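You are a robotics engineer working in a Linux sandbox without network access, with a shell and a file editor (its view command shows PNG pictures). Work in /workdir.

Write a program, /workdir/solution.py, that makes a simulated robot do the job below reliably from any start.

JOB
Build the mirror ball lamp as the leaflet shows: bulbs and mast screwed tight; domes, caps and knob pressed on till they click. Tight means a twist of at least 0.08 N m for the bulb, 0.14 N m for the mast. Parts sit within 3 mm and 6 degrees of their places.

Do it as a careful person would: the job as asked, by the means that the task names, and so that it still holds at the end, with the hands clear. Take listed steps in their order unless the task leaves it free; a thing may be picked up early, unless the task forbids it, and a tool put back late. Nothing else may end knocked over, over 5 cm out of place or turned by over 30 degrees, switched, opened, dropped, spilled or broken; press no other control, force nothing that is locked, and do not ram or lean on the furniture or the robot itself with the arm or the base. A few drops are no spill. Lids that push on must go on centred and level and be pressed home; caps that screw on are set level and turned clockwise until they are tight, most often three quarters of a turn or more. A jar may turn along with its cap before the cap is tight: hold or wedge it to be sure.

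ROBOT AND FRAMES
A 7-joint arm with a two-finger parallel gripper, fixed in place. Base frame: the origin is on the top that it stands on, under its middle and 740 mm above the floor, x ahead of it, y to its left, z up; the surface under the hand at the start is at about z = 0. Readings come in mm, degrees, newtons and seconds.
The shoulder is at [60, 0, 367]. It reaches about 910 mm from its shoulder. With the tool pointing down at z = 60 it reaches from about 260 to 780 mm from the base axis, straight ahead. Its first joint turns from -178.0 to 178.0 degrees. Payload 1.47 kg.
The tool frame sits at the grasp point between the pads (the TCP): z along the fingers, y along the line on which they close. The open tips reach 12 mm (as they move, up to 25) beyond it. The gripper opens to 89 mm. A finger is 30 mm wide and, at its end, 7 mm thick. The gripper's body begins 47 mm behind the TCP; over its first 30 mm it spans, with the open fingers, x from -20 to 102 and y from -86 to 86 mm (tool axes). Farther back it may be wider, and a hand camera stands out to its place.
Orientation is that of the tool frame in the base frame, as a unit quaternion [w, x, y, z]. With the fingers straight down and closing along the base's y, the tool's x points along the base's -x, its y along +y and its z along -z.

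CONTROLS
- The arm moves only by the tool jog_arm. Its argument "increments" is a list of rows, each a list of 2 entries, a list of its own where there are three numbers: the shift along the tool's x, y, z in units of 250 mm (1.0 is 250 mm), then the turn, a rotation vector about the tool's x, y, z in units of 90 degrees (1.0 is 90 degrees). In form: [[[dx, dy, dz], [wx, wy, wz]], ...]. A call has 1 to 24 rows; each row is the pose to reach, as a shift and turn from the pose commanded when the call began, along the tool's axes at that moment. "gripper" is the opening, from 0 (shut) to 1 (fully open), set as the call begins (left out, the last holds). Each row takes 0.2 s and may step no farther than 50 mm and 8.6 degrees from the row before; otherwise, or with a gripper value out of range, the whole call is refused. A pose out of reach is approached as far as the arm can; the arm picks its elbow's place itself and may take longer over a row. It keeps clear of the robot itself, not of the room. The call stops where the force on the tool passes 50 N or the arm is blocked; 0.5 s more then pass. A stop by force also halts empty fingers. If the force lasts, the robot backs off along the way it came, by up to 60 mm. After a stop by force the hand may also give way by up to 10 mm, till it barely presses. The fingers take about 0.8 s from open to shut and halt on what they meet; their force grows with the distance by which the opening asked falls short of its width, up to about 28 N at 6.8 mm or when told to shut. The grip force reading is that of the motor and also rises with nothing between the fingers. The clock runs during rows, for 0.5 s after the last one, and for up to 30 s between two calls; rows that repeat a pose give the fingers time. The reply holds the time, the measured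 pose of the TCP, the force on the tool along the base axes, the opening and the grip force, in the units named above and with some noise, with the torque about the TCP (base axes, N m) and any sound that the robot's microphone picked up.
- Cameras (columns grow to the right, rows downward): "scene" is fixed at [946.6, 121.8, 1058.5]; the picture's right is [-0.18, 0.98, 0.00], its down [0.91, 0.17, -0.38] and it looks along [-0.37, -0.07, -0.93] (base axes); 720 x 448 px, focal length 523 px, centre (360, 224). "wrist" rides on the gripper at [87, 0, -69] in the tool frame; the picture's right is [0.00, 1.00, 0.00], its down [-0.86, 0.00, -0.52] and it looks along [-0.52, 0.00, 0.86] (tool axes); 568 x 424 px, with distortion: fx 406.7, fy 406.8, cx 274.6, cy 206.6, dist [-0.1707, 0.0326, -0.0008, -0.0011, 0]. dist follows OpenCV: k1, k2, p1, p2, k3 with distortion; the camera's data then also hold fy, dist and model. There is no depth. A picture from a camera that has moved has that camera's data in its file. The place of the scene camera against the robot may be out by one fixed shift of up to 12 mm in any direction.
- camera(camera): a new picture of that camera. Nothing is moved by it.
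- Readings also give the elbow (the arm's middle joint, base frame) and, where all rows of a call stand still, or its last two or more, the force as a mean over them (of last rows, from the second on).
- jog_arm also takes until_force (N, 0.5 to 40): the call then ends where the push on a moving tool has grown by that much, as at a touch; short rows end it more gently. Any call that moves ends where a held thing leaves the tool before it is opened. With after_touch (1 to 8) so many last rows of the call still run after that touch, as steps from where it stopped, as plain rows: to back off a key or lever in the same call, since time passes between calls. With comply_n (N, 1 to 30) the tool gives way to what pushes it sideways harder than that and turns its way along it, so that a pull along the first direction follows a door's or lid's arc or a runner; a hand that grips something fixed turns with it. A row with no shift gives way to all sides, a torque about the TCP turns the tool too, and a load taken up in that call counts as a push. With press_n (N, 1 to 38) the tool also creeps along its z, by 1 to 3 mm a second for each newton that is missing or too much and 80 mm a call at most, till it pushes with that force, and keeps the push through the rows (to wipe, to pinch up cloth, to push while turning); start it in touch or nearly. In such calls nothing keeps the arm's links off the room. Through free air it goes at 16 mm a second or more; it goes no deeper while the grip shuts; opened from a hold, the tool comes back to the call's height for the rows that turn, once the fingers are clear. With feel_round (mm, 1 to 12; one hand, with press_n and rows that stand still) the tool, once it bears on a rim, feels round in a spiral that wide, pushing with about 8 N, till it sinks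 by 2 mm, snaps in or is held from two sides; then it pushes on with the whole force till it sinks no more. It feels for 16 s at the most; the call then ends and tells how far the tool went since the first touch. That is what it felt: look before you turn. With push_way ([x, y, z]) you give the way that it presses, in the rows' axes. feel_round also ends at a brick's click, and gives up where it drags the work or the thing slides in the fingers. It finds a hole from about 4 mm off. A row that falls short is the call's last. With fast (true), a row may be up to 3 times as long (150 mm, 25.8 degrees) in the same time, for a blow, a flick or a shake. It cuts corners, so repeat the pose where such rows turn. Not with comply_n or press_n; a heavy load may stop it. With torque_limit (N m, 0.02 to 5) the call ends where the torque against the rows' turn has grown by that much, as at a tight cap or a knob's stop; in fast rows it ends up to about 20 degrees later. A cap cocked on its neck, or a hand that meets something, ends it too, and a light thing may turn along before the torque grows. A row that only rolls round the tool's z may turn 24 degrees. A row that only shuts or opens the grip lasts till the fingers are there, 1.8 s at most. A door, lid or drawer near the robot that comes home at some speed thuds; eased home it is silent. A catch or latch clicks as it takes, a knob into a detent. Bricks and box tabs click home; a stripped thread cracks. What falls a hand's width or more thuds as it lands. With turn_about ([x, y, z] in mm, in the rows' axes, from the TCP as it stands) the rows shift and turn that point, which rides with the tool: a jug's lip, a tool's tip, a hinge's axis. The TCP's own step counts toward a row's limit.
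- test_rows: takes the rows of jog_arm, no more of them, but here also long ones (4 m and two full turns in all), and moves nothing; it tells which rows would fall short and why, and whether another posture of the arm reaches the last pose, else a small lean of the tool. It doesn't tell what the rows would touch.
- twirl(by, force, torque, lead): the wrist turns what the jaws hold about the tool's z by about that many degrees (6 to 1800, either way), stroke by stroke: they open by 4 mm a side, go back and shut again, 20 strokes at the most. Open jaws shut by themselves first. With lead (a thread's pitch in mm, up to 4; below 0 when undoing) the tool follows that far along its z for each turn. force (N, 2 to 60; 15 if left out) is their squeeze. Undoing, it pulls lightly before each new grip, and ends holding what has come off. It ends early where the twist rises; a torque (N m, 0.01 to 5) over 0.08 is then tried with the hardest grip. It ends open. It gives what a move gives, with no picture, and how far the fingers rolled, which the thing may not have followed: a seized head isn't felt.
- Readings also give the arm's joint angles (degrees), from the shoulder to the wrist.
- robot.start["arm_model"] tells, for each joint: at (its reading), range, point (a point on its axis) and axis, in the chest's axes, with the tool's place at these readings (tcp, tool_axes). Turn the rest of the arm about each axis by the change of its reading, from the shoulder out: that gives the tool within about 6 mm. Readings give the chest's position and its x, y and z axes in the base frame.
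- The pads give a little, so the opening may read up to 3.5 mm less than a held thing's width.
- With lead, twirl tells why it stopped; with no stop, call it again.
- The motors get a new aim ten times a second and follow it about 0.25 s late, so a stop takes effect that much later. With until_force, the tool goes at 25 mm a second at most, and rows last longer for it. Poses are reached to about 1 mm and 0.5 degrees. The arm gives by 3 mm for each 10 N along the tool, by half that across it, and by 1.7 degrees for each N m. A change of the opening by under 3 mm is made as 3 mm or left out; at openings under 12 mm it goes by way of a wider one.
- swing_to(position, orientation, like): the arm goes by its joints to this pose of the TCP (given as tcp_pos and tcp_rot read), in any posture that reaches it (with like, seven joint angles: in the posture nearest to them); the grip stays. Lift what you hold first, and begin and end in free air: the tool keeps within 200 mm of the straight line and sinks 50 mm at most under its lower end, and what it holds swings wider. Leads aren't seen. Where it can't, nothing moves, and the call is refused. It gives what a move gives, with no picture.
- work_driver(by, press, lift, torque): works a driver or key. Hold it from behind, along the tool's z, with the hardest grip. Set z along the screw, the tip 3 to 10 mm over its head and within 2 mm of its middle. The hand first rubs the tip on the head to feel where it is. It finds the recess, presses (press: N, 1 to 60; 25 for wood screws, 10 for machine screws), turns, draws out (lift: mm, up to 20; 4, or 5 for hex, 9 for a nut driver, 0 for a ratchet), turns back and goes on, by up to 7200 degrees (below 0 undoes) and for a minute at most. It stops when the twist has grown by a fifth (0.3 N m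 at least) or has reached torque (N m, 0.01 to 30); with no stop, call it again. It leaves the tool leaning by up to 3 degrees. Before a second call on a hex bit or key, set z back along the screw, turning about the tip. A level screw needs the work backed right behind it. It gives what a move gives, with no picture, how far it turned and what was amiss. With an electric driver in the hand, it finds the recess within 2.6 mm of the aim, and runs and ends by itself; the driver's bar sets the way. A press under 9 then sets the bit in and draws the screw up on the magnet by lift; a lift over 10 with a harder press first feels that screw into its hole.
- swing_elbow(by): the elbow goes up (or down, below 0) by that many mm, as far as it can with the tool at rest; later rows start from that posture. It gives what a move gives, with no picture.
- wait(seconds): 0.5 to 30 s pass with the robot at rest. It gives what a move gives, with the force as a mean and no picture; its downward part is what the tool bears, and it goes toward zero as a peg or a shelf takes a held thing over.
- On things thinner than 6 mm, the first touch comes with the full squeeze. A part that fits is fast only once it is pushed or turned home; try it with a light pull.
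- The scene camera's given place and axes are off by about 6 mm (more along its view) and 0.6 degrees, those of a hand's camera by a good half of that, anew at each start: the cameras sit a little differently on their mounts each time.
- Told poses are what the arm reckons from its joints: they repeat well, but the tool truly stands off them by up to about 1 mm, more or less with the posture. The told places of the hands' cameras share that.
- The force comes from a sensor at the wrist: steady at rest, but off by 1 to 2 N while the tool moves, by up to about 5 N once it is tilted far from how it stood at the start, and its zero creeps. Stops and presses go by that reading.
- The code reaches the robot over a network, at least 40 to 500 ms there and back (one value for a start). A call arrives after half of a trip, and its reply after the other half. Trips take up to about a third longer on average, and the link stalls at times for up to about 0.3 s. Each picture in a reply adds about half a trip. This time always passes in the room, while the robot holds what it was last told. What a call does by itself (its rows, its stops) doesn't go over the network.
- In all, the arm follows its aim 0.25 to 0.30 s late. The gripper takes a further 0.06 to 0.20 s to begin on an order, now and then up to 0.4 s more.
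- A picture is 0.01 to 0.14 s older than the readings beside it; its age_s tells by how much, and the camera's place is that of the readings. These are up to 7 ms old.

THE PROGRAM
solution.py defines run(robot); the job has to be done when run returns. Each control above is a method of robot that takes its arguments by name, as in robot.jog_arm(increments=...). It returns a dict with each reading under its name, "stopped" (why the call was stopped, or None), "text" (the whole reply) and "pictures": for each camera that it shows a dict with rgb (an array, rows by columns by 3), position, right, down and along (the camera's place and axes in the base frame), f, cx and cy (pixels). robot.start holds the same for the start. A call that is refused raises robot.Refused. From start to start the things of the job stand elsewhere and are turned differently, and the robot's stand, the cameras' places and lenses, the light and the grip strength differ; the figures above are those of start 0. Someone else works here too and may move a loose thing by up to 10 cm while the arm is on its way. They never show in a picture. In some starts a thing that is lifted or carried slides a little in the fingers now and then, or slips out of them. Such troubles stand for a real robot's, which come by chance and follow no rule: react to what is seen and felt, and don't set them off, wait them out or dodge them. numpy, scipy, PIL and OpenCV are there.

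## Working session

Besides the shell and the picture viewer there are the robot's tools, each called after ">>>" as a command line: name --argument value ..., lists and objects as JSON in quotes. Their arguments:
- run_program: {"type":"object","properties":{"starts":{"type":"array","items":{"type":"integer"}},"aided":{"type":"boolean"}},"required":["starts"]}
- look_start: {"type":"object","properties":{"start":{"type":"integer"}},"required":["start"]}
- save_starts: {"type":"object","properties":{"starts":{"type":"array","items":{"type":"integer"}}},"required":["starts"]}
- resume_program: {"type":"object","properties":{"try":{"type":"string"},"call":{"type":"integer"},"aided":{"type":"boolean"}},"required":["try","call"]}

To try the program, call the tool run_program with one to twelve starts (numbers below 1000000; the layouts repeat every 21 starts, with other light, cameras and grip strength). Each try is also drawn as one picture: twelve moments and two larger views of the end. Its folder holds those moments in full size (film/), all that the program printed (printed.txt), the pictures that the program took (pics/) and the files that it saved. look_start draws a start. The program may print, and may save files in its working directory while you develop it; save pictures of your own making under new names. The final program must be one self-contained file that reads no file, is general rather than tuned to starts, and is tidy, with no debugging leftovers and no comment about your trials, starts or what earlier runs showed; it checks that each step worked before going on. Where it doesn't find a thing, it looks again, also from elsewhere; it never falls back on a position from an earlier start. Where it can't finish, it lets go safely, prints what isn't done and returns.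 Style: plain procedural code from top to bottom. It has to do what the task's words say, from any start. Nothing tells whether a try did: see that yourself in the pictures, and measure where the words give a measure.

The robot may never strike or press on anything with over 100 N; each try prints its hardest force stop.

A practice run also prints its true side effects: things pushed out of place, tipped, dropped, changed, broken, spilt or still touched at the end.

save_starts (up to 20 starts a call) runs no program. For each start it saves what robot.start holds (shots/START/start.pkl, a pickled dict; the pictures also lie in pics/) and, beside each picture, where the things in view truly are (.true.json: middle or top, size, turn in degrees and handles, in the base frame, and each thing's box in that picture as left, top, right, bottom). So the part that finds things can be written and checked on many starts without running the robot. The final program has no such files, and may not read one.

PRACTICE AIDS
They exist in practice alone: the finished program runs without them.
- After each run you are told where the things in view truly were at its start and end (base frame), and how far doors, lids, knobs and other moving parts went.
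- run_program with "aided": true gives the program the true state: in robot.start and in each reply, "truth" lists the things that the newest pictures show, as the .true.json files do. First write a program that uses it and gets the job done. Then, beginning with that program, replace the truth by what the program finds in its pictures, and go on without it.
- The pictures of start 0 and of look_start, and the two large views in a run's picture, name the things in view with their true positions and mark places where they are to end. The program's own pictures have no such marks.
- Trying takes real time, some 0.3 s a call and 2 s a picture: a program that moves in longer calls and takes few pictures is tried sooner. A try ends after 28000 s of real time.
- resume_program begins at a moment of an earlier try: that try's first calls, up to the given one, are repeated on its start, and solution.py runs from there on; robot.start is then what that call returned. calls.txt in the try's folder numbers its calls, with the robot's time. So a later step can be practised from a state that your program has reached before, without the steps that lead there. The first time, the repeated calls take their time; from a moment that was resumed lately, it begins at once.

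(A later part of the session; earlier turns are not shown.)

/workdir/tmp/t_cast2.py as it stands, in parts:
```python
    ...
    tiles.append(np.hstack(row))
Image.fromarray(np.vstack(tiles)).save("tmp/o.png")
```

>>> run_program --starts '[241,242,243,244,245,246,247,248,249,250,251,252]'

```text
start 241: the program ran to its end; ended at 3441 s after 1596 calls; force stops 0; side effects: none; picture: runs/051_start241/film.png
truly, at the start (base frame, mm): lamp base middle [318.0, -389.0, 33.0], turned -45.0 degrees; reflector middle [40.0, -400.0, 8.0], turned 82.0 degrees; reflector middle [110.0, -211.0, 8.0], turned 3.0 degrees; reflector middle [62.0, -281.0, 8.0], turned 120.0 degrees; reflector middle [-2.0, -327.0, 8.0], turned -101.0 degrees; fuse middle [276.0, -594.0, 21.0], turned -45.0 degrees; collar middle [186.0, -598.0, 7.0], turned 44.0 degrees; mirror ball middle [519.0, -438.0, 45.0], turned 151.0 degrees; bulb middle [286.0, -548.0, 13.0], turned 44.0 degrees; red dome middle [283.0, -196.0, 25.0], turned 113.0 degrees; bulb middle [73.0, -470.0, 13.0], turned -150.0 degrees; yellow dome middle [489.0, -556.0, 25.0], turned -141.0 degrees; bulb middle [146.0, -342.0, 13.0], turned -148.0 degrees; bulb middle [383.0, -579.0, 13.0], turned 79.0 degrees; blue dome middle [181.0, -126.0, 25.0], turned 93.0 degrees; fuse cap middle [451.0, -731.0, 14.0], turned 30.0 degrees
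truly, at the end (base frame, mm): lamp base middle [319.0, -389.0, 33.0], turned -45.0 degrees; reflector middle [231.0, -378.0, 56.0], turned 107.0 degrees; reflector middle [308.0, -301.0, 56.0], turned 17.0 degrees; reflector middle [407.0, -399.0, 56.0], turned 104.0 degrees; reflector middle [329.0, -477.0, 56.0], turned -28.0 degrees; collar middle [186.0, -598.0, 7.0], turned 44.0 degrees; mirror ball middle [519.0, -438.0, 45.0], turned 151.0 degrees; bulb middle [230.0, -378.0, 77.0], turned 17.0 degrees; red dome middle [283.0, -196.0, 25.0], turned 113.0 degrees; bulb middle [329.0, -477.0, 77.0], turned 4.0 degrees; yellow dome middle [489.0, -556.0, 25.0], turned -141.0 degrees; bulb middle [308.0, -300.0, 77.0], turned 77.0 degrees; green dome middle [-83.0, -262.0, 25.0], turned 93.0 degrees; bulb middle [407.0, -399.0, 77.0], turned -5.0 degrees; blue dome middle [181.0, -126.0, 25.0], turned 93.0 degrees; fuse cap middle [367.0, -341.0, 62.0], turned 150.0 degrees
bulb: the bulb is not where it was
mast: the mast slipped out of the fingers
mast: the mast is not to be seen
mast: the mast is not to be seen
mast: the mast is not to be seen
mast: the mast is not where it was
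mast: the mast is not to be seen
mast: the mast is not to be seen
mast: the mast is not to be seen
mast: the mast is not to be seen
mast: the fingers met something on their way to the part
mast: the mast is not to be seen
mast: the mast is not to be seen
mast: the mast is not to be seen
mast: the mast is not to be seen
mast: the mast is not to be seen
mast: the fingers did not close on the mast
mast: the mast is not to be seen
mast: the mast is not to be seen
mast: the fingers did not close on the mast
mast: the mast is not to be seen
Not done: mast, blue dome, green dome, yellow dome, red dome, collar, ball, top cap

start 242: the program ran to its end; ended at 1992 s after 939 calls; force stops 0; side effects: none; picture: runs/051_start242/film.png
truly, at the start (base frame, mm): lamp base middle [530.0, -35.0, 33.0], turned 135.0 degrees; reflector middle [839.0, -123.0, 8.0], turned 83.0 degrees; reflector middle [781.0, -59.0, 8.0], turned 139.0 degrees; reflector middle [806.0, -315.0, 8.0], turned -179.0 degrees; reflector middle [868.0, -58.0, 8.0], turned 44.0 degrees; fuse middle [573.0, 170.0, 21.0], turned 135.0 degrees; collar middle [542.0, 218.0, 7.0], turned 38.0 degrees; mirror ball middle [435.0, 240.0, 45.0], turned -115.0 degrees; bulb middle [474.0, -173.0, 13.0], turned 8.0 degrees; red dome middle [587.0, -215.0, 25.0], turned -146.0 degrees; bulb middle [693.0, -97.0, 13.0], turned -8.0 degrees; yellow dome middle [258.0, 30.0, 25.0], turned 145.0 degrees; bulb middle [480.0, 142.0, 13.0], turned -44.0 degrees; green dome middle [635.0, -316.0, 38.0], turned 136.0 degrees; bulb middle [648.0, 204.0, 13.0], turned 3.0 degrees; blue dome middle [731.0, -171.0, 25.0], turned 130.0 degrees
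truly, at the end (base frame, mm): lamp base middle [530.0, -35.0, 33.0], turned 135.0 degrees; mirror ball middle [530.0, -35.0, 150.0], turned -175.0 degrees; red dome middle [618.0, -46.0, 78.0], turned 74.0 degrees; yellow dome middle [519.0, 53.0, 78.0], turned 76.0 degrees; green dome middle [441.0, -24.0, 78.0], turned 121.0 degrees; blue dome middle [540.0, -124.0, 78.0], turned -106.0 degrees; fuse cap middle [482.0, -83.0, 62.0], turned 88.0 degrees; speed knob middle [578.0, 13.0, 53.0], turned -2.0 degrees; tip cap middle [530.0, -35.0, 205.0], turned 49.0 degrees; leaflet middle [350.0, -303.0, 133.0], turned 128.0 degrees; bulb rack middle [655.0, 87.0, 9.0], turned 135.0 degrees
The lamp is built.

start 243: the program ran to its end; ended at 1497 s after 784 calls; force stops 0; side effects: none; picture: runs/051_start243/film.png
truly, at the start (base frame, mm): lamp base middle [413.0, 162.0, 33.0], turned 46.0 degrees; reflector middle [200.0, -174.0, 8.0], turned -77.0 degrees; reflector middle [400.0, -41.0, 8.0], turned -48.0 degrees; reflector middle [283.0, -120.0, 8.0], turned 159.0 degrees; reflector middle [355.0, -94.0, 8.0], turned -139.0 degrees; fuse middle [629.0, 99.0, 21.0], turned 45.0 degrees; collar middle [623.0, 250.0, 7.0], turned 162.0 degrees; mirror ball middle [513.0, 337.0, 45.0], turned 69.0 degrees; bulb middle [673.0, 198.0, 13.0], turned 28.0 degrees; red dome middle [288.0, -230.0, 25.0], turned -136.0 degrees; bulb middle [459.0, 0.0, 13.0], turned -26.0 degrees; yellow dome middle [524.0, 486.0, 25.0], turned -174.0 degrees; bulb middle [419.0, -145.0, 13.0], turned -127.0 degrees; green dome middle [207.0, 51.0, 25.0], turned -126.0 degrees; bulb middle [745.0, 102.0, 11.0], turned -58.0 degrees; blue dome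 middle [329.0, -5.0, 25.0], turned 132.0 degrees
truly, at the end (base frame, mm): lamp base middle [413.0, 162.0, 33.0], turned 46.0 degrees; mirror ball middle [412.0, 162.0, 150.0], turned 99.0 degrees; red dome middle [403.0, 74.0, 78.0], turned -15.0 degrees; yellow dome middle [501.0, 174.0, 78.0], turned -75.0 degrees; green dome middle [422.0, 251.0, 78.0], turned -33.0 degrees; blue dome middle [325.0, 150.0, 78.0], turned 75.0 degrees; fuse cap middle [364.0, 210.0, 62.0], turned -74.0 degrees; speed knob middle [462.0, 115.0, 53.0], turned -156.0 degrees; mast middle [413.0, 162.0, 128.0], turned -55.0 degrees; tip cap middle [413.0, 162.0, 205.0], turned -88.0 degrees; leaflet middle [242.0, 313.0, 133.0], turned 52.0 degrees; bulb rack middle [547.0, 15.0, 9.0], turned 45.0 degrees
The lamp is built.

start 244: the program ran to its end; ended at 2327 s after 1105 calls; force stops 0; side effects: none; picture: runs/051_start244/film.png
truly, at the start (base frame, mm): lamp base middle [424.0, 141.0, 33.0], turned 45.0 degrees; reflector middle [286.0, -245.0, 8.0], turned -50.0 degrees; reflector middle [326.0, 12.0, 8.0], turned -83.0 degrees; reflector middle [577.0, -41.0, 8.0], turned -51.0 degrees; reflector middle [391.0, -93.0, 8.0], turned -157.0 degrees; fuse middle [629.0, 99.0, 21.0], turned 45.0 degrees; collar middle [744.0, 289.0, 7.0], turned 100.0 degrees; mirror ball middle [730.0, 176.0, 45.0], turned -56.0 degrees; bulb middle [479.0, 26.0, 13.0], turned 158.0 degrees; red dome middle [246.0, 66.0, 25.0], turned -157.0 degrees; bulb middle [571.0, 114.0, 13.0], turned 111.0 degrees; yellow dome middle [613.0, 298.0, 25.0], turned 160.0 degrees; bulb middle [529.0, 69.0, 13.0], turned 112.0 degrees; green dome middle [435.0,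 -169.0, 25.0], turned -154.0 degrees; bulb middle [566.0, 228.0, 13.0], turned 15.0 degrees; blue dome middle [197.0, -227.0, 25.0], turned 25.0 degrees
truly, at the end (base frame, mm): lamp base middle [424.0, 141.0, 33.0], turned 45.0 degrees; mirror ball middle [424.0, 141.0, 150.0], turned -24.0 degrees; red dome middle [413.0, 53.0, 78.0], turned -49.0 degrees; yellow dome middle [513.0, 152.0, 78.0], turned -46.0 degrees; green dome middle [435.0, 230.0, 78.0], turned 89.0 degrees; blue dome middle [336.0, 131.0, 78.0], turned 109.0 degrees; fuse cap middle [376.0, 190.0, 62.0], turned 45.0 degrees; speed knob middle [472.0, 93.0, 53.0], turned -72.0 degrees; mast middle [424.0, 141.0, 128.0], turned -45.0 degrees; tip cap middle [424.0, 141.0, 205.0], turned 179.0 degrees; leaflet middle [252.0, 334.0, 133.0], turned 60.0 degrees; bulb rack middle [547.0, 15.0, 9.0], turned 45.0 degrees
fuse cap: the fuse cap is not where it was
bulb: the bulb is not where it was
bulb: the bulb is not where it was
bulb: the fingers met something on their way to the part
bulb: the fingers met something on their way to the part
bulb: the fingers met something on their way to the part
red dome: the fingers met something on their way to the part
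The lamp is built.

start 245: the program ran to its end; ended at 2004 s after 917 calls; force stops 0; side effects: none; picture: runs/051_start245/film.png
truly, at the start (base frame, mm): lamp base middle [468.0, 205.0, 33.0], turned 135.0 degrees; reflector middle [410.0, 33.0, 8.0], turned -149.0 degrees; reflector middle [350.0, -21.0, 8.0], turned 26.0 degrees; reflector middle [387.0, -181.0, 8.0], turned -93.0 degrees; reflector middle [324.0, -110.0, 8.0], turned -49.0 degrees; fuse middle [671.0, 139.0, 21.0], turned 46.0 degrees; collar middle [808.0, 291.0, 7.0], turned -27.0 degrees; mirror ball middle [797.0, 413.0, 45.0], turned -55.0 degrees; bulb middle [208.0, -131.0, 13.0], turned 46.0 degrees; red dome middle [423.0, -70.0, 25.0], turned -152.0 degrees; bulb middle [248.0, -216.0, 13.0], turned -118.0 degrees; yellow dome middle [688.0, 235.0, 25.0], turned -57.0 degrees; bulb middle [480.0, -141.0, 13.0], turned -36.0 degrees; green dome middle [234.0, -43.0, 38.0], turned 11.0 degrees; bulb middle [723.0, 99.0, 13.0], turned 152.0 degrees; blue dome middle [305.0, 132.0, 25.0], turned -143.0 degrees
truly, at the end (base frame, mm): lamp base middle [468.0, 205.0, 33.0], turned 135.0 degrees; mirror ball middle [468.0, 205.0, 150.0], turned -97.0 degrees; red dome middle [556.0, 194.0, 78.0], turned -59.0 degrees; yellow dome middle [457.0, 293.0, 78.0], turned 75.0 degrees; green dome middle [379.0, 215.0, 78.0], turned 131.0 degrees; blue dome middle [479.0, 116.0, 78.0], turned -45.0 degrees; fuse cap middle [420.0, 156.0, 62.0], turned -75.0 degrees; speed knob middle [516.0, 253.0, 53.0], turned 0.0 degrees; tip cap middle [468.0, 205.0, 205.0], turned 170.0 degrees; leaflet middle [211.0, 398.0, 133.0], turned 37.0 degrees; bulb rack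 middle [589.0, 54.0, 9.0], turned 46.0 degrees
knob: the fingers did not close on the knob
The lamp is built.

start 246: the program ran to its end; ended at 2349 s after 1204 calls; force stops 0; side effects: none; picture: runs/051_start246/film.png
truly, at the start (base frame, mm): lamp base middle [424.0, 141.0, 33.0], turned 45.0 degrees; reflector middle [303.0, 33.0, 8.0], turned -105.0 degrees; reflector middle [341.0, -209.0, 8.0], turned -171.0 degrees; reflector middle [378.0, -45.0, 8.0], turned -35.0 degrees; reflector middle [386.0, -153.0, 8.0], turned -58.0 degrees; collar middle [514.0, 465.0, 7.0], turned 45.0 degrees; mirror ball middle [638.0, 524.0, 45.0], turned -137.0 degrees; bulb middle [272.0, 149.0, 13.0], turned -31.0 degrees; red dome middle [192.0, 48.0, 38.0], turned 58.0 degrees; bulb middle [332.0, 252.0, 13.0], turned 93.0 degrees; yellow dome middle [528.0, 313.0, 25.0], turned -149.0 degrees; bulb middle [610.0, 1.0, 13.0], turned 16.0 degrees; green dome middle [239.0, -44.0, 25.0], turned -12.0 degrees; bulb middle [744.0, 148.0, 13.0], turned -45.0 degrees; blue dome middle [215.0, -236.0, 25.0], turned 179.0 degrees; fuse cap middle [741.0, 347.0, 14.0], turned -3.0 degrees
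truly, at the end (base frame, mm): lamp base middle [424.0, 141.0, 33.0], turned 45.0 degrees; mirror ball middle [424.0, 141.0, 150.0], turned 148.0 degrees; red dome middle [413.0, 53.0, 78.0], turned 41.0 degrees; yellow dome middle [513.0, 152.0, 78.0], turned -72.0 degrees; green dome middle [435.0, 230.0, 78.0], turned -162.0 degrees; blue dome middle [336.0, 131.0, 78.0], turned -134.0 degrees; fuse cap middle [377.0, 190.0, 62.0], turned 82.0 degrees; speed knob middle [472.0, 93.0, 53.0], turned 174.0 degrees; tip cap middle [424.0, 141.0, 205.0], turned 164.0 degrees; leaflet middle [249.0, 348.0, 133.0], turned 53.0 degrees; bulb rack middle [589.0, 104.0, 9.0], turned 47.0 degrees
fuse cap: the fingers did not close on the fuse cap
bulb: the bulb is not where it was
blue dome: the blue dome slipped out of the fingers
blue dome: the blue dome slipped out of the fingers
blue dome: the blue dome does not go on
green dome: the green dome slipped out of the fingers
ball: the fingers did not close on the ball
The lamp is built.

start 247: the program ran to its end; ended at 1896 s after 914 calls; force stops 0; side effects: none; picture: runs/051_start247/film.png
truly, at the start (base frame, mm): lamp base middle [451.0, 225.0, 33.0], turned -49.0 degrees; reflector middle [401.0, -6.0, 8.0], turned 134.0 degrees; reflector middle [274.0, -150.0, 8.0], turned 61.0 degrees; reflector middle [328.0, 16.0, 8.0], turned 28.0 degrees; reflector middle [385.0, -120.0, 8.0], turned 74.0 degrees; fuse middle [673.0, 203.0, 21.0], turned 42.0 degrees; collar middle [477.0, 441.0, 7.0], turned 133.0 degrees; mirror ball middle [772.0, 321.0, 45.0], turned -22.0 degrees; bulb middle [541.0, 32.0, 13.0], turned -42.0 degrees; red dome middle [238.0, 155.0, 25.0], turned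 32.0 degrees; bulb middle [326.0, -87.0, 13.0], turned -110.0 degrees; yellow dome middle [532.0, 586.0, 25.0], turned -64.0 degrees; bulb middle [458.0, -51.0, 13.0], turned -59.0 degrees; green dome middle [232.0, -5.0, 38.0], turned 41.0 degrees; bulb middle [641.0, 357.0, 13.0], turned -176.0 degrees; blue dome middle [273.0, 75.0, 38.0], turned 66.0 degrees
truly, at the end (base frame, mm): lamp base middle [451.0, 224.0, 33.0], turned -49.0 degrees; mirror ball middle [450.0, 224.0, 150.0], turned -131.0 degrees; red dome middle [363.0, 241.0, 78.0], turned -110.0 degrees; yellow dome middle [455.0, 135.0, 78.0], turned 57.0 degrees; green dome middle [538.0, 207.0, 78.0], turned -22.0 degrees; blue dome middle [446.0, 313.0, 78.0], turned 138.0 degrees; fuse cap middle [502.0, 269.0, 62.0], turned 68.0 degrees; speed knob middle [399.0, 180.0, 53.0], turned -137.0 degrees; mast middle [451.0, 224.0, 128.0], turned 59.0 degrees; tip cap middle [451.0, 224.0, 205.0], turned 96.0 degrees; bulb rack middle [586.0, 124.0, 9.0], turned 42.0 degrees; leaflet middle [232.0, 463.0, 133.0], turned 39.0 degrees
knob: the fingers did not close on the knob
The lamp is built.

start 248: the program ran to its end; ended at 2115 s after 1140 calls; force stops 0; side effects: none; picture: runs/051_start248/film.png
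truly, at the start (base frame, mm): lamp base middle [389.0, 106.0, 33.0], turned 45.0 degrees; reflector middle [231.0, -45.0, 8.0], turned 63.0 degrees; reflector middle [225.0, -233.0, 8.0], turned -173.0 degrees; reflector middle [310.0, -311.0, 8.0], turned -151.0 degrees; reflector middle [299.0, -183.0, 8.0], turned 65.0 degrees; fuse middle [586.0, 73.0, 21.0], turned 45.0 degrees; collar middle [584.0, 373.0, 7.0], turned -1.0 degrees; mirror ball middle [763.0, 281.0, 45.0], turned 112.0 degrees; bulb middle [314.0, -73.0, 13.0], turned 20.0 degrees; red dome middle [275.0, 209.0, 25.0], turned 167.0 degrees; bulb middle [395.0, -191.0, 13.0], turned 52.0 degrees; yellow dome middle [434.0, 307.0, 25.0], turned 165.0 degrees; bulb middle [483.0, -143.0, 13.0], turned -133.0 degrees; green dome middle [146.0, -157.0, 25.0], turned 176.0 degrees; bulb middle [511.0, 241.0, 13.0], turned -20.0 degrees; blue dome middle [212.0, 40.0, 25.0], turned -137.0 degrees
truly, at the end (base frame, mm): lamp base middle [452.0, 46.0, 33.0], turned 66.0 degrees; mirror ball middle [452.0, 45.0, 150.0], turned 116.0 degrees; red dome middle [474.0, -41.0, 78.0], turned -38.0 degrees; yellow dome middle [530.0, 87.0, 78.0], turned -25.0 degrees; green dome middle [430.0, 132.0, 78.0], turned 101.0 degrees; blue dome middle [373.0, 4.0, 78.0], turned 105.0 degrees; fuse cap middle [390.0, 73.0, 62.0], turned 129.0 degrees; speed knob middle [514.0, 18.0, 53.0], turned -55.0 degrees; mast middle [452.0, 46.0, 128.0], turned -12.0 degrees; tip cap middle [452.0, 46.0, 205.0], turned -125.0 degrees; bulb rack middle [560.0, -43.0, 9.0], turned 72.0 degrees
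ball: the ball is not where it was
ball: the ball lies otherwise than it seemed
ball: the ball lies otherwise than it seemed
ball: a move was stopped: stopped in row 7: the arm was blocked (forearm on something outside); the commanded pose is now the measured one
ball: the ball lies otherwise than it seemed
ball: a move was stopped: stopped in row 7: the arm was blocked (forearm on something outside); the commanded pose is now the measured one
The lamp is built.

start 249: the program ran to its end; ended at 2053 s after 1072 calls; force stops 0; side effects: none; picture: runs/051_start249/film.png
truly, at the start (base frame, mm): lamp base middle [495.0, 212.0, 33.0], turned 45.0 degrees; reflector middle [368.0, -207.0, 8.0], turned -158.0 degrees; reflector middle [318.0, -57.0, 8.0], turned 112.0 degrees; reflector middle [338.0, 78.0, 8.0], turned 39.0 degrees; reflector middle [359.0, -121.0, 8.0], turned 42.0 degrees; fuse middle [700.0, 170.0, 21.0], turned 45.0 degrees; collar middle [679.0, 313.0, 7.0], turned 104.0 degrees; mirror ball middle [682.0, 433.0, 45.0], turned -26.0 degrees; bulb middle [380.0, 308.0, 13.0], turned -124.0 degrees; red dome middle [277.0, 133.0, 38.0], turned 17.0 degrees; bulb middle [764.0, 290.0, 13.0], turned -49.0 degrees; yellow dome middle [619.0, 524.0, 25.0], turned -97.0 degrees; bulb middle [634.0, 41.0, 13.0], turned 124.0 degrees; green dome middle [464.0, -71.0, 25.0], turned 146.0 degrees; bulb middle [459.0, 33.0, 13.0], turned 130.0 degrees; blue dome middle [389.0, 13.0, 38.0], turned 32.0 degrees
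truly, at the end (base frame, mm): lamp base middle [495.0, 211.0, 33.0], turned 45.0 degrees; mirror ball middle [494.0, 212.0, 150.0], turned 34.0 degrees; red dome middle [484.0, 123.0, 78.0], turned -57.0 degrees; yellow dome middle [583.0, 222.0, 78.0], turned -30.0 degrees; green dome middle [505.0, 300.0, 78.0], turned 104.0 degrees; blue dome middle [406.0, 201.0, 78.0], turned 93.0 degrees; fuse cap middle [447.0, 259.0, 62.0], turned 28.0 degrees; speed knob middle [543.0, 163.0, 54.0], turned -140.0 degrees; tip cap middle [495.0, 211.0, 205.0], turned -50.0 degrees; leaflet middle [258.0, 404.0, 133.0], turned 48.0 degrees; bulb rack middle [617.0, 87.0, 9.0], turned 45.0 degrees
ball: the ball is not where it was
The lamp is built.

start 250: the program ran to its end; ended at 1523 s after 786 calls; force stops 0; side effects: none; picture: runs/051_start250/film.png
truly, at the start (base frame, mm): lamp base middle [419.0, 219.0, 33.0], turned 47.0 degrees; reflector middle [492.0, -79.0, 8.0], turned 19.0 degrees; reflector middle [267.0, -48.0, 8.0], turned 58.0 degrees; reflector middle [332.0, 86.0, 8.0], turned 118.0 degrees; reflector middle [330.0, -80.0, 8.0], turned -99.0 degrees; collar middle [388.0, 392.0, 7.0], turned -161.0 degrees; mirror ball middle [530.0, 563.0, 45.0], turned 21.0 degrees; bulb middle [391.0, 34.0, 13.0], turned 145.0 degrees; red dome middle [230.0, 179.0, 25.0], turned 142.0 degrees; bulb middle [282.0, 48.0, 13.0], turned -41.0 degrees; yellow dome middle [604.0, 445.0, 25.0], turned -150.0 degrees; bulb middle [715.0, 246.0, 13.0], turned -161.0 degrees; green dome middle [207.0, 10.0, 25.0], turned 25.0 degrees; bulb middle [636.0, 236.0, 13.0], turned -48.0 degrees; blue dome middle [291.0, -160.0, 25.0],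 turned 34.0 degrees; fuse cap middle [550.0, -3.0, 14.0], turned 78.0 degrees
truly, at the end (base frame, mm): lamp base middle [420.0, 219.0, 33.0], turned 46.0 degrees; mirror ball middle [420.0, 219.0, 150.0], turned -22.0 degrees; red dome middle [411.0, 130.0, 78.0], turned -59.0 degrees; yellow dome middle [508.0, 232.0, 78.0], turned -43.0 degrees; green dome middle [428.0, 307.0, 78.0], turned 90.0 degrees; blue dome middle [332.0, 206.0, 78.0], turned 106.0 degrees; fuse cap middle [371.0, 266.0, 62.0], turned 95.0 degrees; speed knob middle [469.0, 172.0, 53.0], turned -62.0 degrees; mast middle [420.0, 219.0, 128.0], turned -45.0 degrees; tip cap middle [420.0, 219.0, 205.0], turned -3.0 degrees; leaflet middle [218.0, 430.0, 133.0], turned 48.0 degrees; bulb rack middle [546.0, 86.0, 9.0], turned 45.0 degrees
The lamp is built.

start 251: the program ran to its end; ended at 1878 s after 1018 calls; force stops 0; side effects: none; picture: runs/051_start251/film.png
truly, at the start (base frame, mm): lamp base middle [500.0, -150.0, 33.0], turned 0.0 degrees; reflector middle [551.0, -397.0, 8.0], turned -153.0 degrees; reflector middle [96.0, -174.0, 8.0], turned 178.0 degrees; reflector middle [491.0, -8.0, 8.0], turned 144.0 degrees; reflector middle [206.0, -196.0, 8.0], turned 176.0 degrees; fuse middle [615.0, -325.0, 21.0], turned 0.0 degrees; collar middle [719.0, -342.0, 7.0], turned -38.0 degrees; mirror ball middle [708.0, -148.0, 45.0], turned 95.0 degrees; bulb middle [353.0, -372.0, 13.0], turned -80.0 degrees; red dome middle [322.0, -29.0, 38.0], turned 5.0 degrees; bulb middle [424.0, -396.0, 13.0], turned -50.0 degrees; yellow dome middle [870.0, -146.0, 25.0], turned 86.0 degrees; bulb middle [711.0, -244.0, 13.0], turned 39.0 degrees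; green dome middle [255.0, -304.0, 25.0], turned -24.0 degrees; bulb middle [561.0, -1.0, 13.0], turned -103.0 degrees; blue dome middle [296.0, -131.0, 25.0], turned 66.0 degrees
truly, at the end (base frame, mm): lamp base middle [499.0, -150.0, 33.0], turned 0.0 degrees; mirror ball middle [500.0, -150.0, 150.0], turned 52.0 degrees; red dome middle [429.0, -204.0, 78.0], turned -71.0 degrees; yellow dome middle [569.0, -205.0, 78.0], turned -107.0 degrees; green dome middle [570.0, -95.0, 78.0], turned 149.0 degrees; blue dome middle [430.0, -94.0, 78.0], turned 30.0 degrees; fuse cap middle [500.0, -82.0, 62.0], turned -37.0 degrees; speed knob middle [499.0, -218.0, 53.0], turned 109.0 degrees; mast middle [499.0, -150.0, 128.0], turned -98.0 degrees; tip cap middle [499.0, -150.0, 205.0], turned 105.0 degrees; leaflet middle [403.0, 140.0, 133.0], turned -2.0 degrees; bulb rack middle [497.0, -325.0, 9.0], turned 0.0 degrees
fuse cap: the fingers did not close on the fuse cap
yellow dome: the yellow dome is not where it was
The lamp is built.

start 252: the program ran to its end; ended at 2241 s after 1071 calls; force stops 0; side effects: none; picture: runs/051_start252/film.png
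truly, at the start (base frame, mm): lamp base middle [518.0, 152.0, 33.0], turned 48.0 degrees; reflector middle [420.0, -124.0, 8.0], turned 40.0 degrees; reflector middle [485.0, -183.0, 8.0], turned -52.0 degrees; reflector middle [348.0, 199.0, 8.0], turned 41.0 degrees; reflector middle [338.0, -225.0, 8.0], turned -22.0 degrees; fuse middle [679.0, 96.0, 21.0], turned 45.0 degrees; collar middle [701.0, 190.0, 7.0], turned 160.0 degrees; mirror ball middle [683.0, 315.0, 45.0], turned 44.0 degrees; bulb middle [605.0, -78.0, 13.0], turned 2.0 degrees; red dome middle [425.0, 295.0, 25.0], turned 68.0 degrees; bulb middle [292.0, -31.0, 13.0], turned 145.0 degrees; yellow dome middle [548.0, 495.0, 25.0], turned -127.0 degrees; bulb middle [700.0, 18.0, 13.0], turned -50.0 degrees; green dome middle [385.0, -2.0, 25.0], turned -13.0 degrees; bulb middle [559.0, -121.0, 13.0], turned -57.0 degrees; blue dome middle [264.0, -165.0, 25.0], turned 68.0 degrees
truly, at the end (base frame, mm): lamp base middle [516.0, 152.0, 33.0], turned 48.0 degrees; mirror ball middle [515.0, 152.0, 150.0], turned -12.0 degrees; red dome middle [510.0, 63.0, 78.0], turned -57.0 degrees; yellow dome middle [603.0, 167.0, 78.0], turned -73.0 degrees; green dome middle [521.0, 241.0, 78.0], turned -162.0 degrees; blue dome middle [428.0, 137.0, 78.0], turned 99.0 degrees; fuse cap middle [465.0, 197.0, 62.0], turned -85.0 degrees; speed knob middle [566.0, 106.0, 53.0], turned -46.0 degrees; tip cap middle [516.0, 152.0, 205.0], turned 67.0 degrees; bulb rack middle [596.0, 14.0, 9.0], turned 45.0 degrees
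fuse cap: the fingers did not close on the fuse cap
bulb: the bulb did not become tight
top cap: the top cap slipped out of the fingers
The lamp is built.
```

View /workdir/runs/051_start241/film.png

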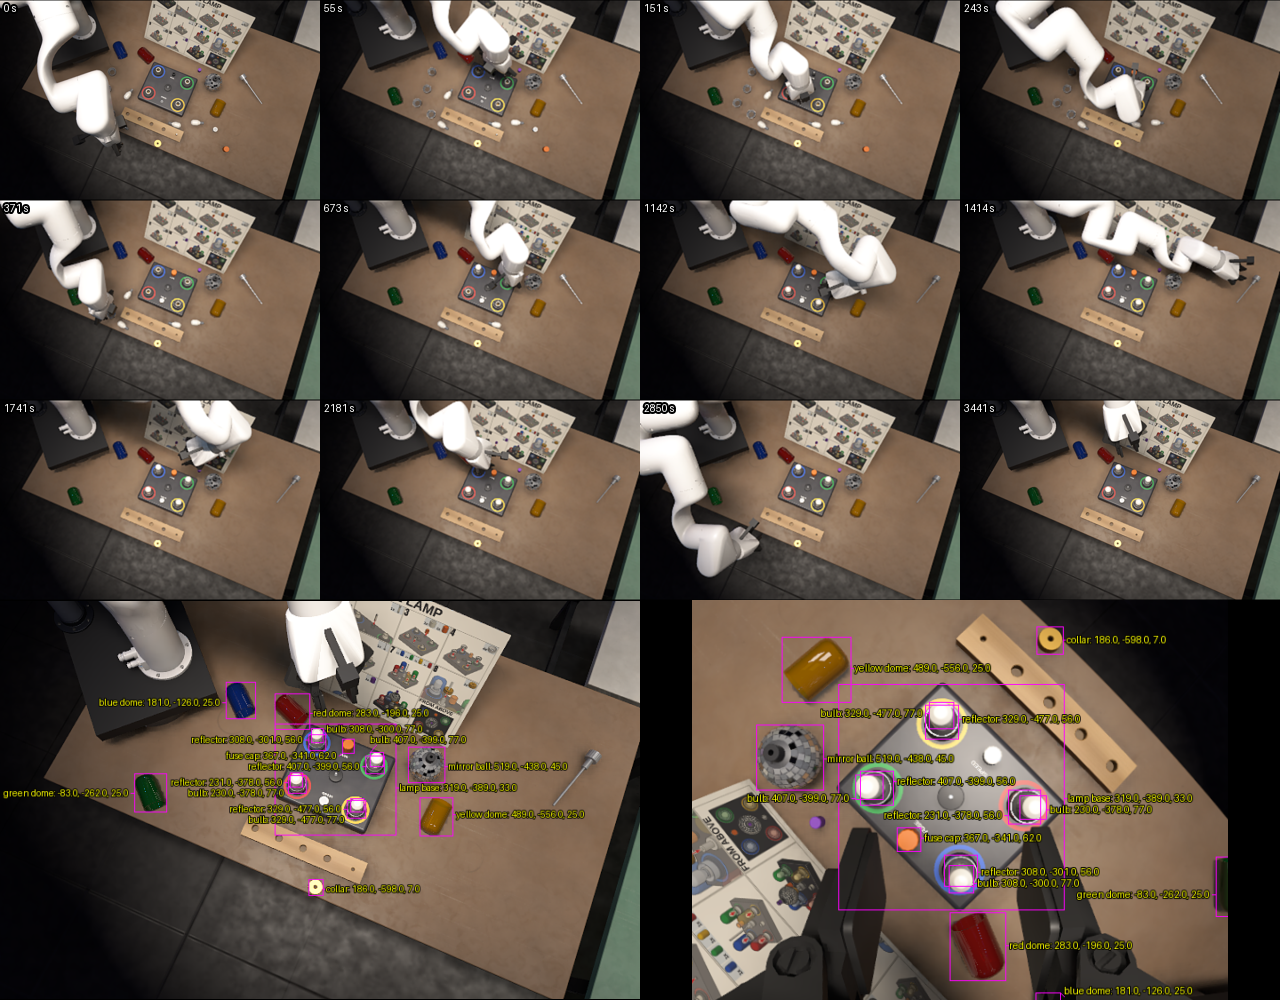

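View /workdir/runs/051_start248/film.png

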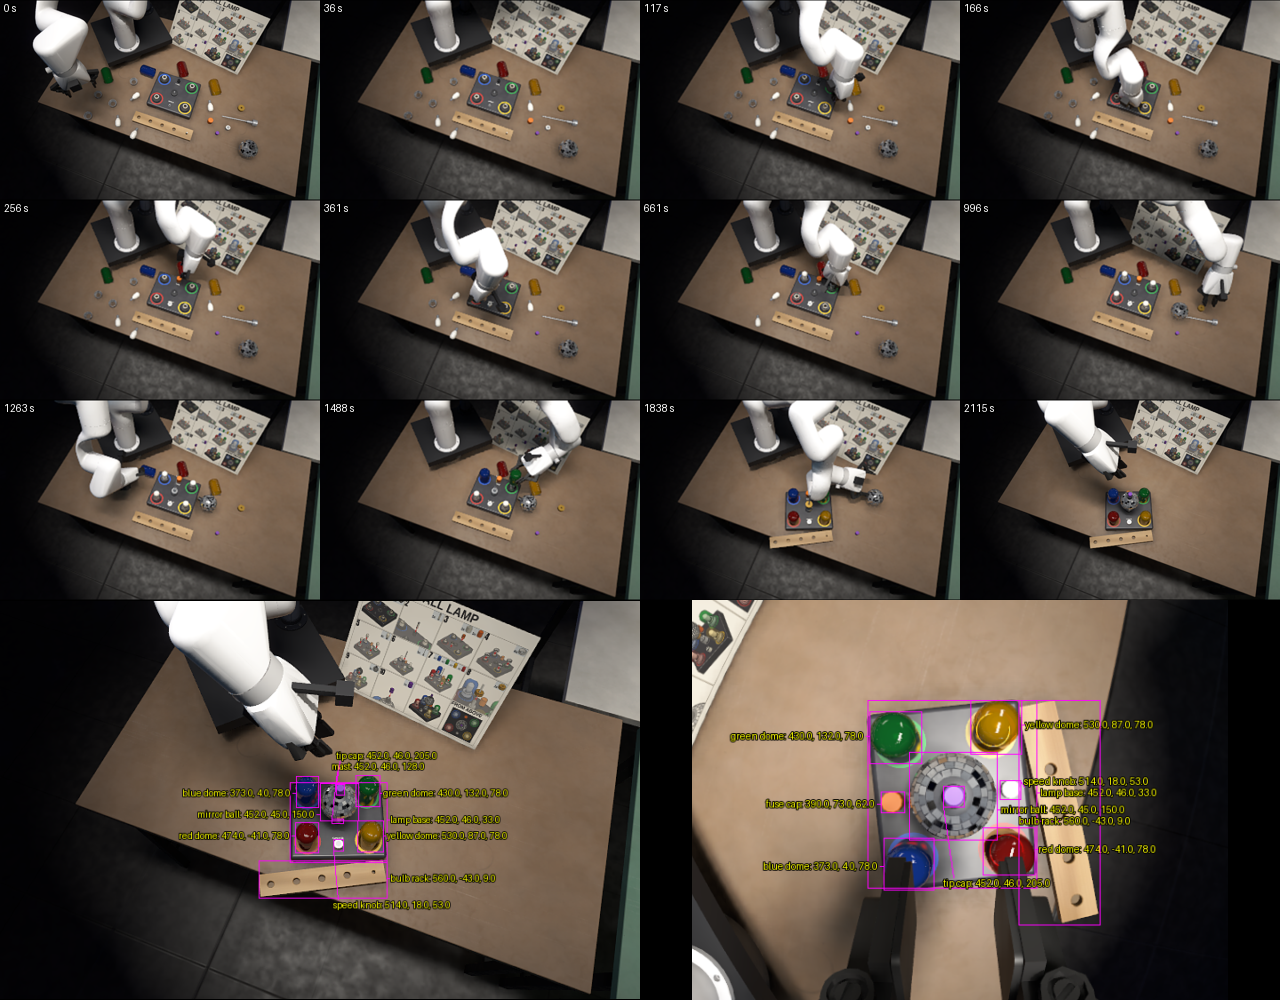

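```bash
cd /workdir; head -5 runs/051_start241/calls.txt | cut -c1-250; grep -n -i "left the tool\|slip\|thud" runs/051_start241/calls.txt | cut -c1-250 | head; grep -n -i "blocked" runs/051_start248/calls.txt | cut -c1-250 | head
```

```text
1 1.5 s jog_arm
2 5.4 s swing_to
3 6.7 s swing_to
4 6.8 s camera
5 8.2 s swing_to
```

```bash
cd /workdir; export PYTHONPATH=.:$PYTHONPATH; cat > sheet.py <<'EOF'
"""sheet.py RUNDIR t0 t1 [max]: the program's own pictures between two times -> tmp/o.png"""
import sys, os, cv2, numpy as np
d, t0, t1 = "runs/" + sys.argv[1], float(sys.argv[2]), float(sys.argv[3])
calls = [l.split() for l in open(d + "/calls.txt")]
cams = [(int(c[0]), float(c[1])) for c in calls if c[3] == "camera" and t0 <= float(c[1]) <= t1][:int(sys.argv[4]) if len(sys.argv) > 4 else 30]
tiles = []
for n, t in cams:
    f = f"{d}/pics/{n:03d}_wrist.png"
    if not os.path.exists(f): continue
    im = cv2.resize(cv2.imread(f), (256, 191), interpolation=cv2.INTER_AREA)
    cv2.putText(im, f"{n} {t:.0f}s", (3, 14), 0, 0.5, (0, 255, 255), 1); tiles.append(im)
while len(tiles) % 5: tiles.append(tiles[0] * 0)
cv2.imwrite("tmp/o.png", np.vstack([np.hstack(tiles[i:i + 5]) for i in range(0, len(tiles), 5)]))
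print(cams)
EOF
python3 sheet.py 051_start248 1590 1900 30; cat runs/051_start248/printed.txt | cut -c1-150
```

```text
[(815, 1596.7), (819, 1602.7), (822, 1607.1), (826, 1618.2), (845, 1643.9), (869, 1674.8), (874, 1684.1), (892, 1704.3), (901, 1717.2), (905, 1724.6), (907, 1726.7), (910, 1731.7), (912, 1734.0), (914, 1737.4), (916, 1740.9), (918, 1743.9), (922, 1758.8), (925, 1763.3), (927, 1766.3), (929, 1769.9), (932, 1784.4), (942, 1799.1), (951, 1819.7), (955, 1825.1), (957, 1827.5), (966, 1845.4), (968, 1848.1), (970, 1852.2), (972, 1856.5), (976, 1868.7)]
ball: the ball is not where it was
ball: the ball lies otherwise than it seemed
ball: the ball lies otherwise than it seemed
ball: a move was stopped: stopped in row 7: the arm was blocked (forearm on something outside); the commanded pose is now the measured one
ball: the ball lies otherwise than it seemed
ball: a move was stopped: stopped in row 7: the arm was blocked (forearm on something outside); the commanded pose is now the measured one
The lamp is built.
```

View /workdir/tmp/o.png

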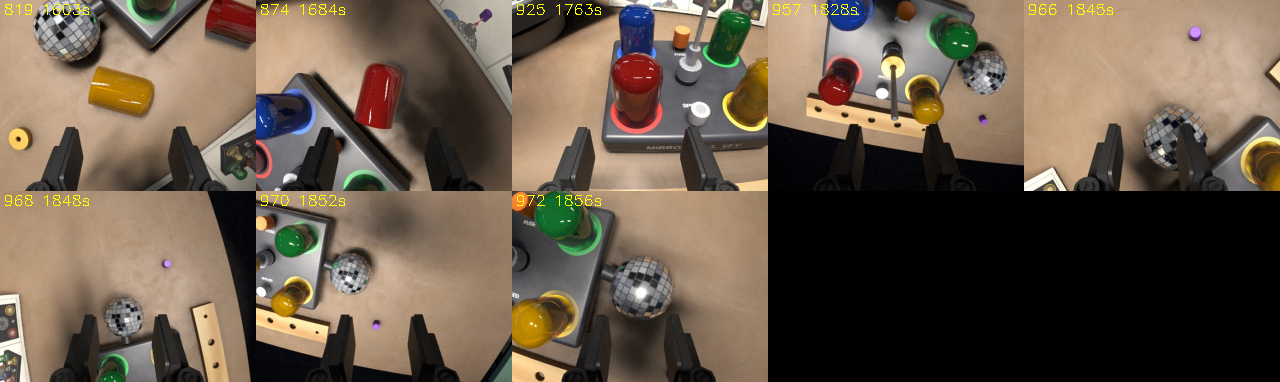

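```bash
cd /workdir; export PYTHONPATH=.:$PYTHONPATH; ls runs/051_start248/film; awk '$2>1850' runs/051_start248/calls.txt | awk '{printf "%s:%s:%s ", $1,$2,$4}' | fold -w 200; ls runs/051_start248/pics/*.png | sed 's/.*\///; s/_wrist.png//' | sort -n | tr '\n' ' '; python3 sheet.py 051_start248 1860 2200 60 >/dev/null
```

```text
00_0s.png
01_36s.png
02_117s.png
03_166s.png
04_256s.png
05_361s.png
06_661s.png
07_996s.png
08_1263s.png
09_1488s.png
10_1838s.png
11_2115s.png
969:1852.2:swing_to 970:1852.2:camera 971:1856.5:swing_to 972:1856.5:camera 973:1862.9:jog_arm 974:1866.2:swing_to 975:1868.6:swing_to 976:1868.7:camera 977:1877.4:jog_arm 978:1881.2:swing_to 979:1883
.6:swing_to 980:1883.7:camera 981:1887.0:jog_arm 982:1888.8:jog_arm 983:1889.9:wait 984:1891.6:jog_arm 985:1893.0:jog_arm 986:1895.1:swing_to 987:1895.2:camera 988:1896.6:wait 989:1898.8:jog_arm 990:1
902.7:jog_arm 991:1903.7:jog_arm 992:1905.5:jog_arm 993:1912.1:jog_arm 994:1913.5:swing_to 995:1917.8:swing_to 996:1919.1:swing_to 997:1919.2:camera 998:1921.7:jog_arm 999:1923.5:jog_arm 1000:1925.6:s
wing_to 1001:1927.0:swing_to 1002:1929.3:swing_to 1003:1929.4:camera 1004:1932.0:swing_to 1005:1932.1:camera 1006:1935.3:swing_to 1007:1935.4:camera 1008:1938.9:swing_to 1009:1939.0:camera 1010:1944.8
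:jog_arm 1011:1948.2:swing_to 1012:1949.5:swing_to 1013:1950.5:swing_to 1014:1950.6:camera 1015:1953.7:jog_arm 1016:1954.5:jog_arm 1017:1955.3:jog_arm 1018:1956.1:jog_arm 1019:1958.1:jog_arm 1020:1959
.2:wait 1021:1960.9:jog_arm 1022:1962.3:jog_arm 1023:1964.8:swing_to 1024:1965.8:swing_to 1025:1966.7:swing_to 1026:1967.7:swing_to 1027:1968.6:swing_to 1028:1969.6:swing_to 1029:1970.6:swing_to 1030:
1971.6:swing_to 1031:1972.6:swing_to 1032:1973.6:swing_to 1033:1974.6:swing_to 1034:1975.7:swing_to 1035:1976.7:swing_to 1036:1977.7:swing_to 1037:1978.7:swing_to 1038:1979.7:swing_to 1039:1980.7:swin
g_to 1040:1981.7:swing_to 1041:1982.7:swing_to 1042:1983.6:swing_to 1043:1984.6:swing_to 1044:1985.6:swing_to 1045:1986.6:swing_to 1046:1987.6:swing_to 1047:1988.5:swing_to 1048:1989.5:swing_to 1049:1
989.6:camera 1050:1991.0:wait 1051:1993.2:jog_arm 1052:1996.8:jog_arm 1053:1997.8:jog_arm 1054:1999.6:jog_arm 1055:2003.5:jog_arm 1056:2004.9:swing_to 1057:2008.6:swing_to 1058:2008.7:camera 1059:2012
.1:jog_arm 1060:2013.9:jog_arm 1061:2015.0:wait 1062:2016.2:jog_arm 1063:2017.8:jog_arm 1064:2019.0:swing_to 1065:2020.0:swing_to 1066:2020.9:swing_to 1067:2021.8:swing_to 1068:2022.8:swing_to 1069:20
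23.7:swing_to 1070:2024.6:swing_to 1071:2025.7:swing_to 1072:2026.6:swing_to 1073:2027.5:swing_to 1074:2028.3:swing_to 1075:2028.4:camera 1076:2030.0:swing_to 1077:2031.0:swing_to 1078:2032.0:swing_to
 1079:2033.0:swing_to 1080:2033.1:camera 1081:2036.2:swing_to 1082:2037.4:swing_to 1083:2038.6:swing_to 1084:2038.7:camera 1085:2040.3:swing_to 1086:2041.3:swing_to 1087:2041.4:camera 1088:2043.7:jog_
arm 1089:2044.5:jog_arm 1090:2045.3:jog_arm 1091:2046.4:wait 1092:2051.8:jog_arm 1093:2053.6:jog_arm 1094:2054.7:jog_arm 1095:2055.7:jog_arm 1096:2056.9:jog_arm 1097:2058.8:jog_arm 1098:2058.8:camera 
1099:2063.4:jog_arm 1100:2065.6:swing_to 1101:2065.7:camera 1102:2068.6:jog_arm 1103:2070.6:jog_arm 1104:2071.7:wait 1105:2072.9:jog_arm 1106:2074.3:jog_arm 1107:2075.5:swing_to 1108:2076.5:swing_to 1
109:2077.6:swing_to 1110:2078.5:swing_to 1111:2079.4:swing_to 1112:2080.4:swing_to 1113:2081.3:swing_to 1114:2082.2:swing_to 1115:2083.2:swing_to 1116:2083.3:camera 1117:2085.2:jog_arm 1118:2086.3:wai
t 1119:2088.5:jog_arm 1120:2089.8:jog_arm 1121:2094.6:jog_arm 1122:2095.6:jog_arm 1123:2096.6:jog_arm 1124:2097.8:jog_arm 1125:2100.0:jog_arm 1126:2101.0:jog_arm 1127:2102.0:jog_arm 1128:2103.0:jog_ar
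m 1129:2104.0:jog_arm 1130:2105.0:jog_arm 1131:2106.0:jog_arm 1132:2107.0:jog_arm 1133:2108.0:jog_arm 1134:2109.0:jog_arm 1135:2110.0:jog_arm 1136:2111.0:jog_arm 1137:2112.8:jog_arm 1138:2112.9:camera
 1139:2114.7:swing_to 1140:2114.8:camera 000 000_scene.png 004 009 012 017 021 025 028 034 035_scene.png 038 040 043 045 049 068 077 080 097 130 135 149 176 180 201 210 213 234 242 247 264 277 280 293 306 309 327 336 344 347 363 378 385 388 403 416 422 426 444 457 463 466 477 484 486 488 491 493 495 497 501 506 509 512 514 517 519 522 542 548 554 567 577 604 629 639 643 646 651 655 659 678 688 709 728 731 733 738 746 755 784 817 819 821 824 843 870 874 877 881 900 925 930 948 957 961 963 966 968 970 972 975 979 982 984 986 989 999 1008 1012 1014 1024 1026 1028 1030 1034 1038 1045 1055 1061 1063 1066 1068 1073 1108 1117 1134 1139 1144 1147 1158 1161 1176 1198 1200 
```

View /workdir/tmp/o.png

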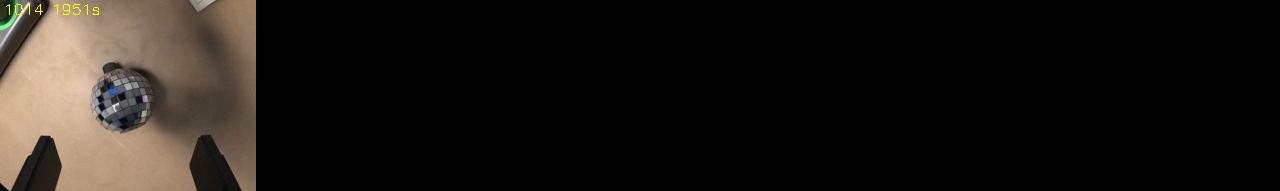

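```bash
cd /workdir; cat > sheet.py <<'EOF'
"""sheet.py RUNDIR n0 n1: the program's own pictures between two file numbers -> tmp/o.png"""
import sys, os, glob, cv2, numpy as np
d, n0, n1 = "runs/" + sys.argv[1], int(sys.argv[2]), int(sys.argv[3])
ns = sorted(n for n in (int(os.path.basename(f).split("_")[0]) for f in glob.glob(d + "/pics/*_wrist.png")) if n0 <= n <= n1)[:30]
tiles = []
for n in ns:
    im = cv2.resize(cv2.imread(f"{d}/pics/{n:03d}_wrist.png"), (256, 191), interpolation=cv2.INTER_AREA)
    cv2.putText(im, f"{n}", (3, 14), 0, 0.5, (0, 255, 255), 1); tiles.append(im)
while len(tiles) % 5: tiles.append(tiles[0] * 0)
cv2.imwrite("tmp/o.png", np.vstack([np.hstack(tiles[i:i + 5]) for i in range(0, len(tiles), 5)]))
EOF
python3 sheet.py 051_start248 948 1073
```

```text
(no output)
```

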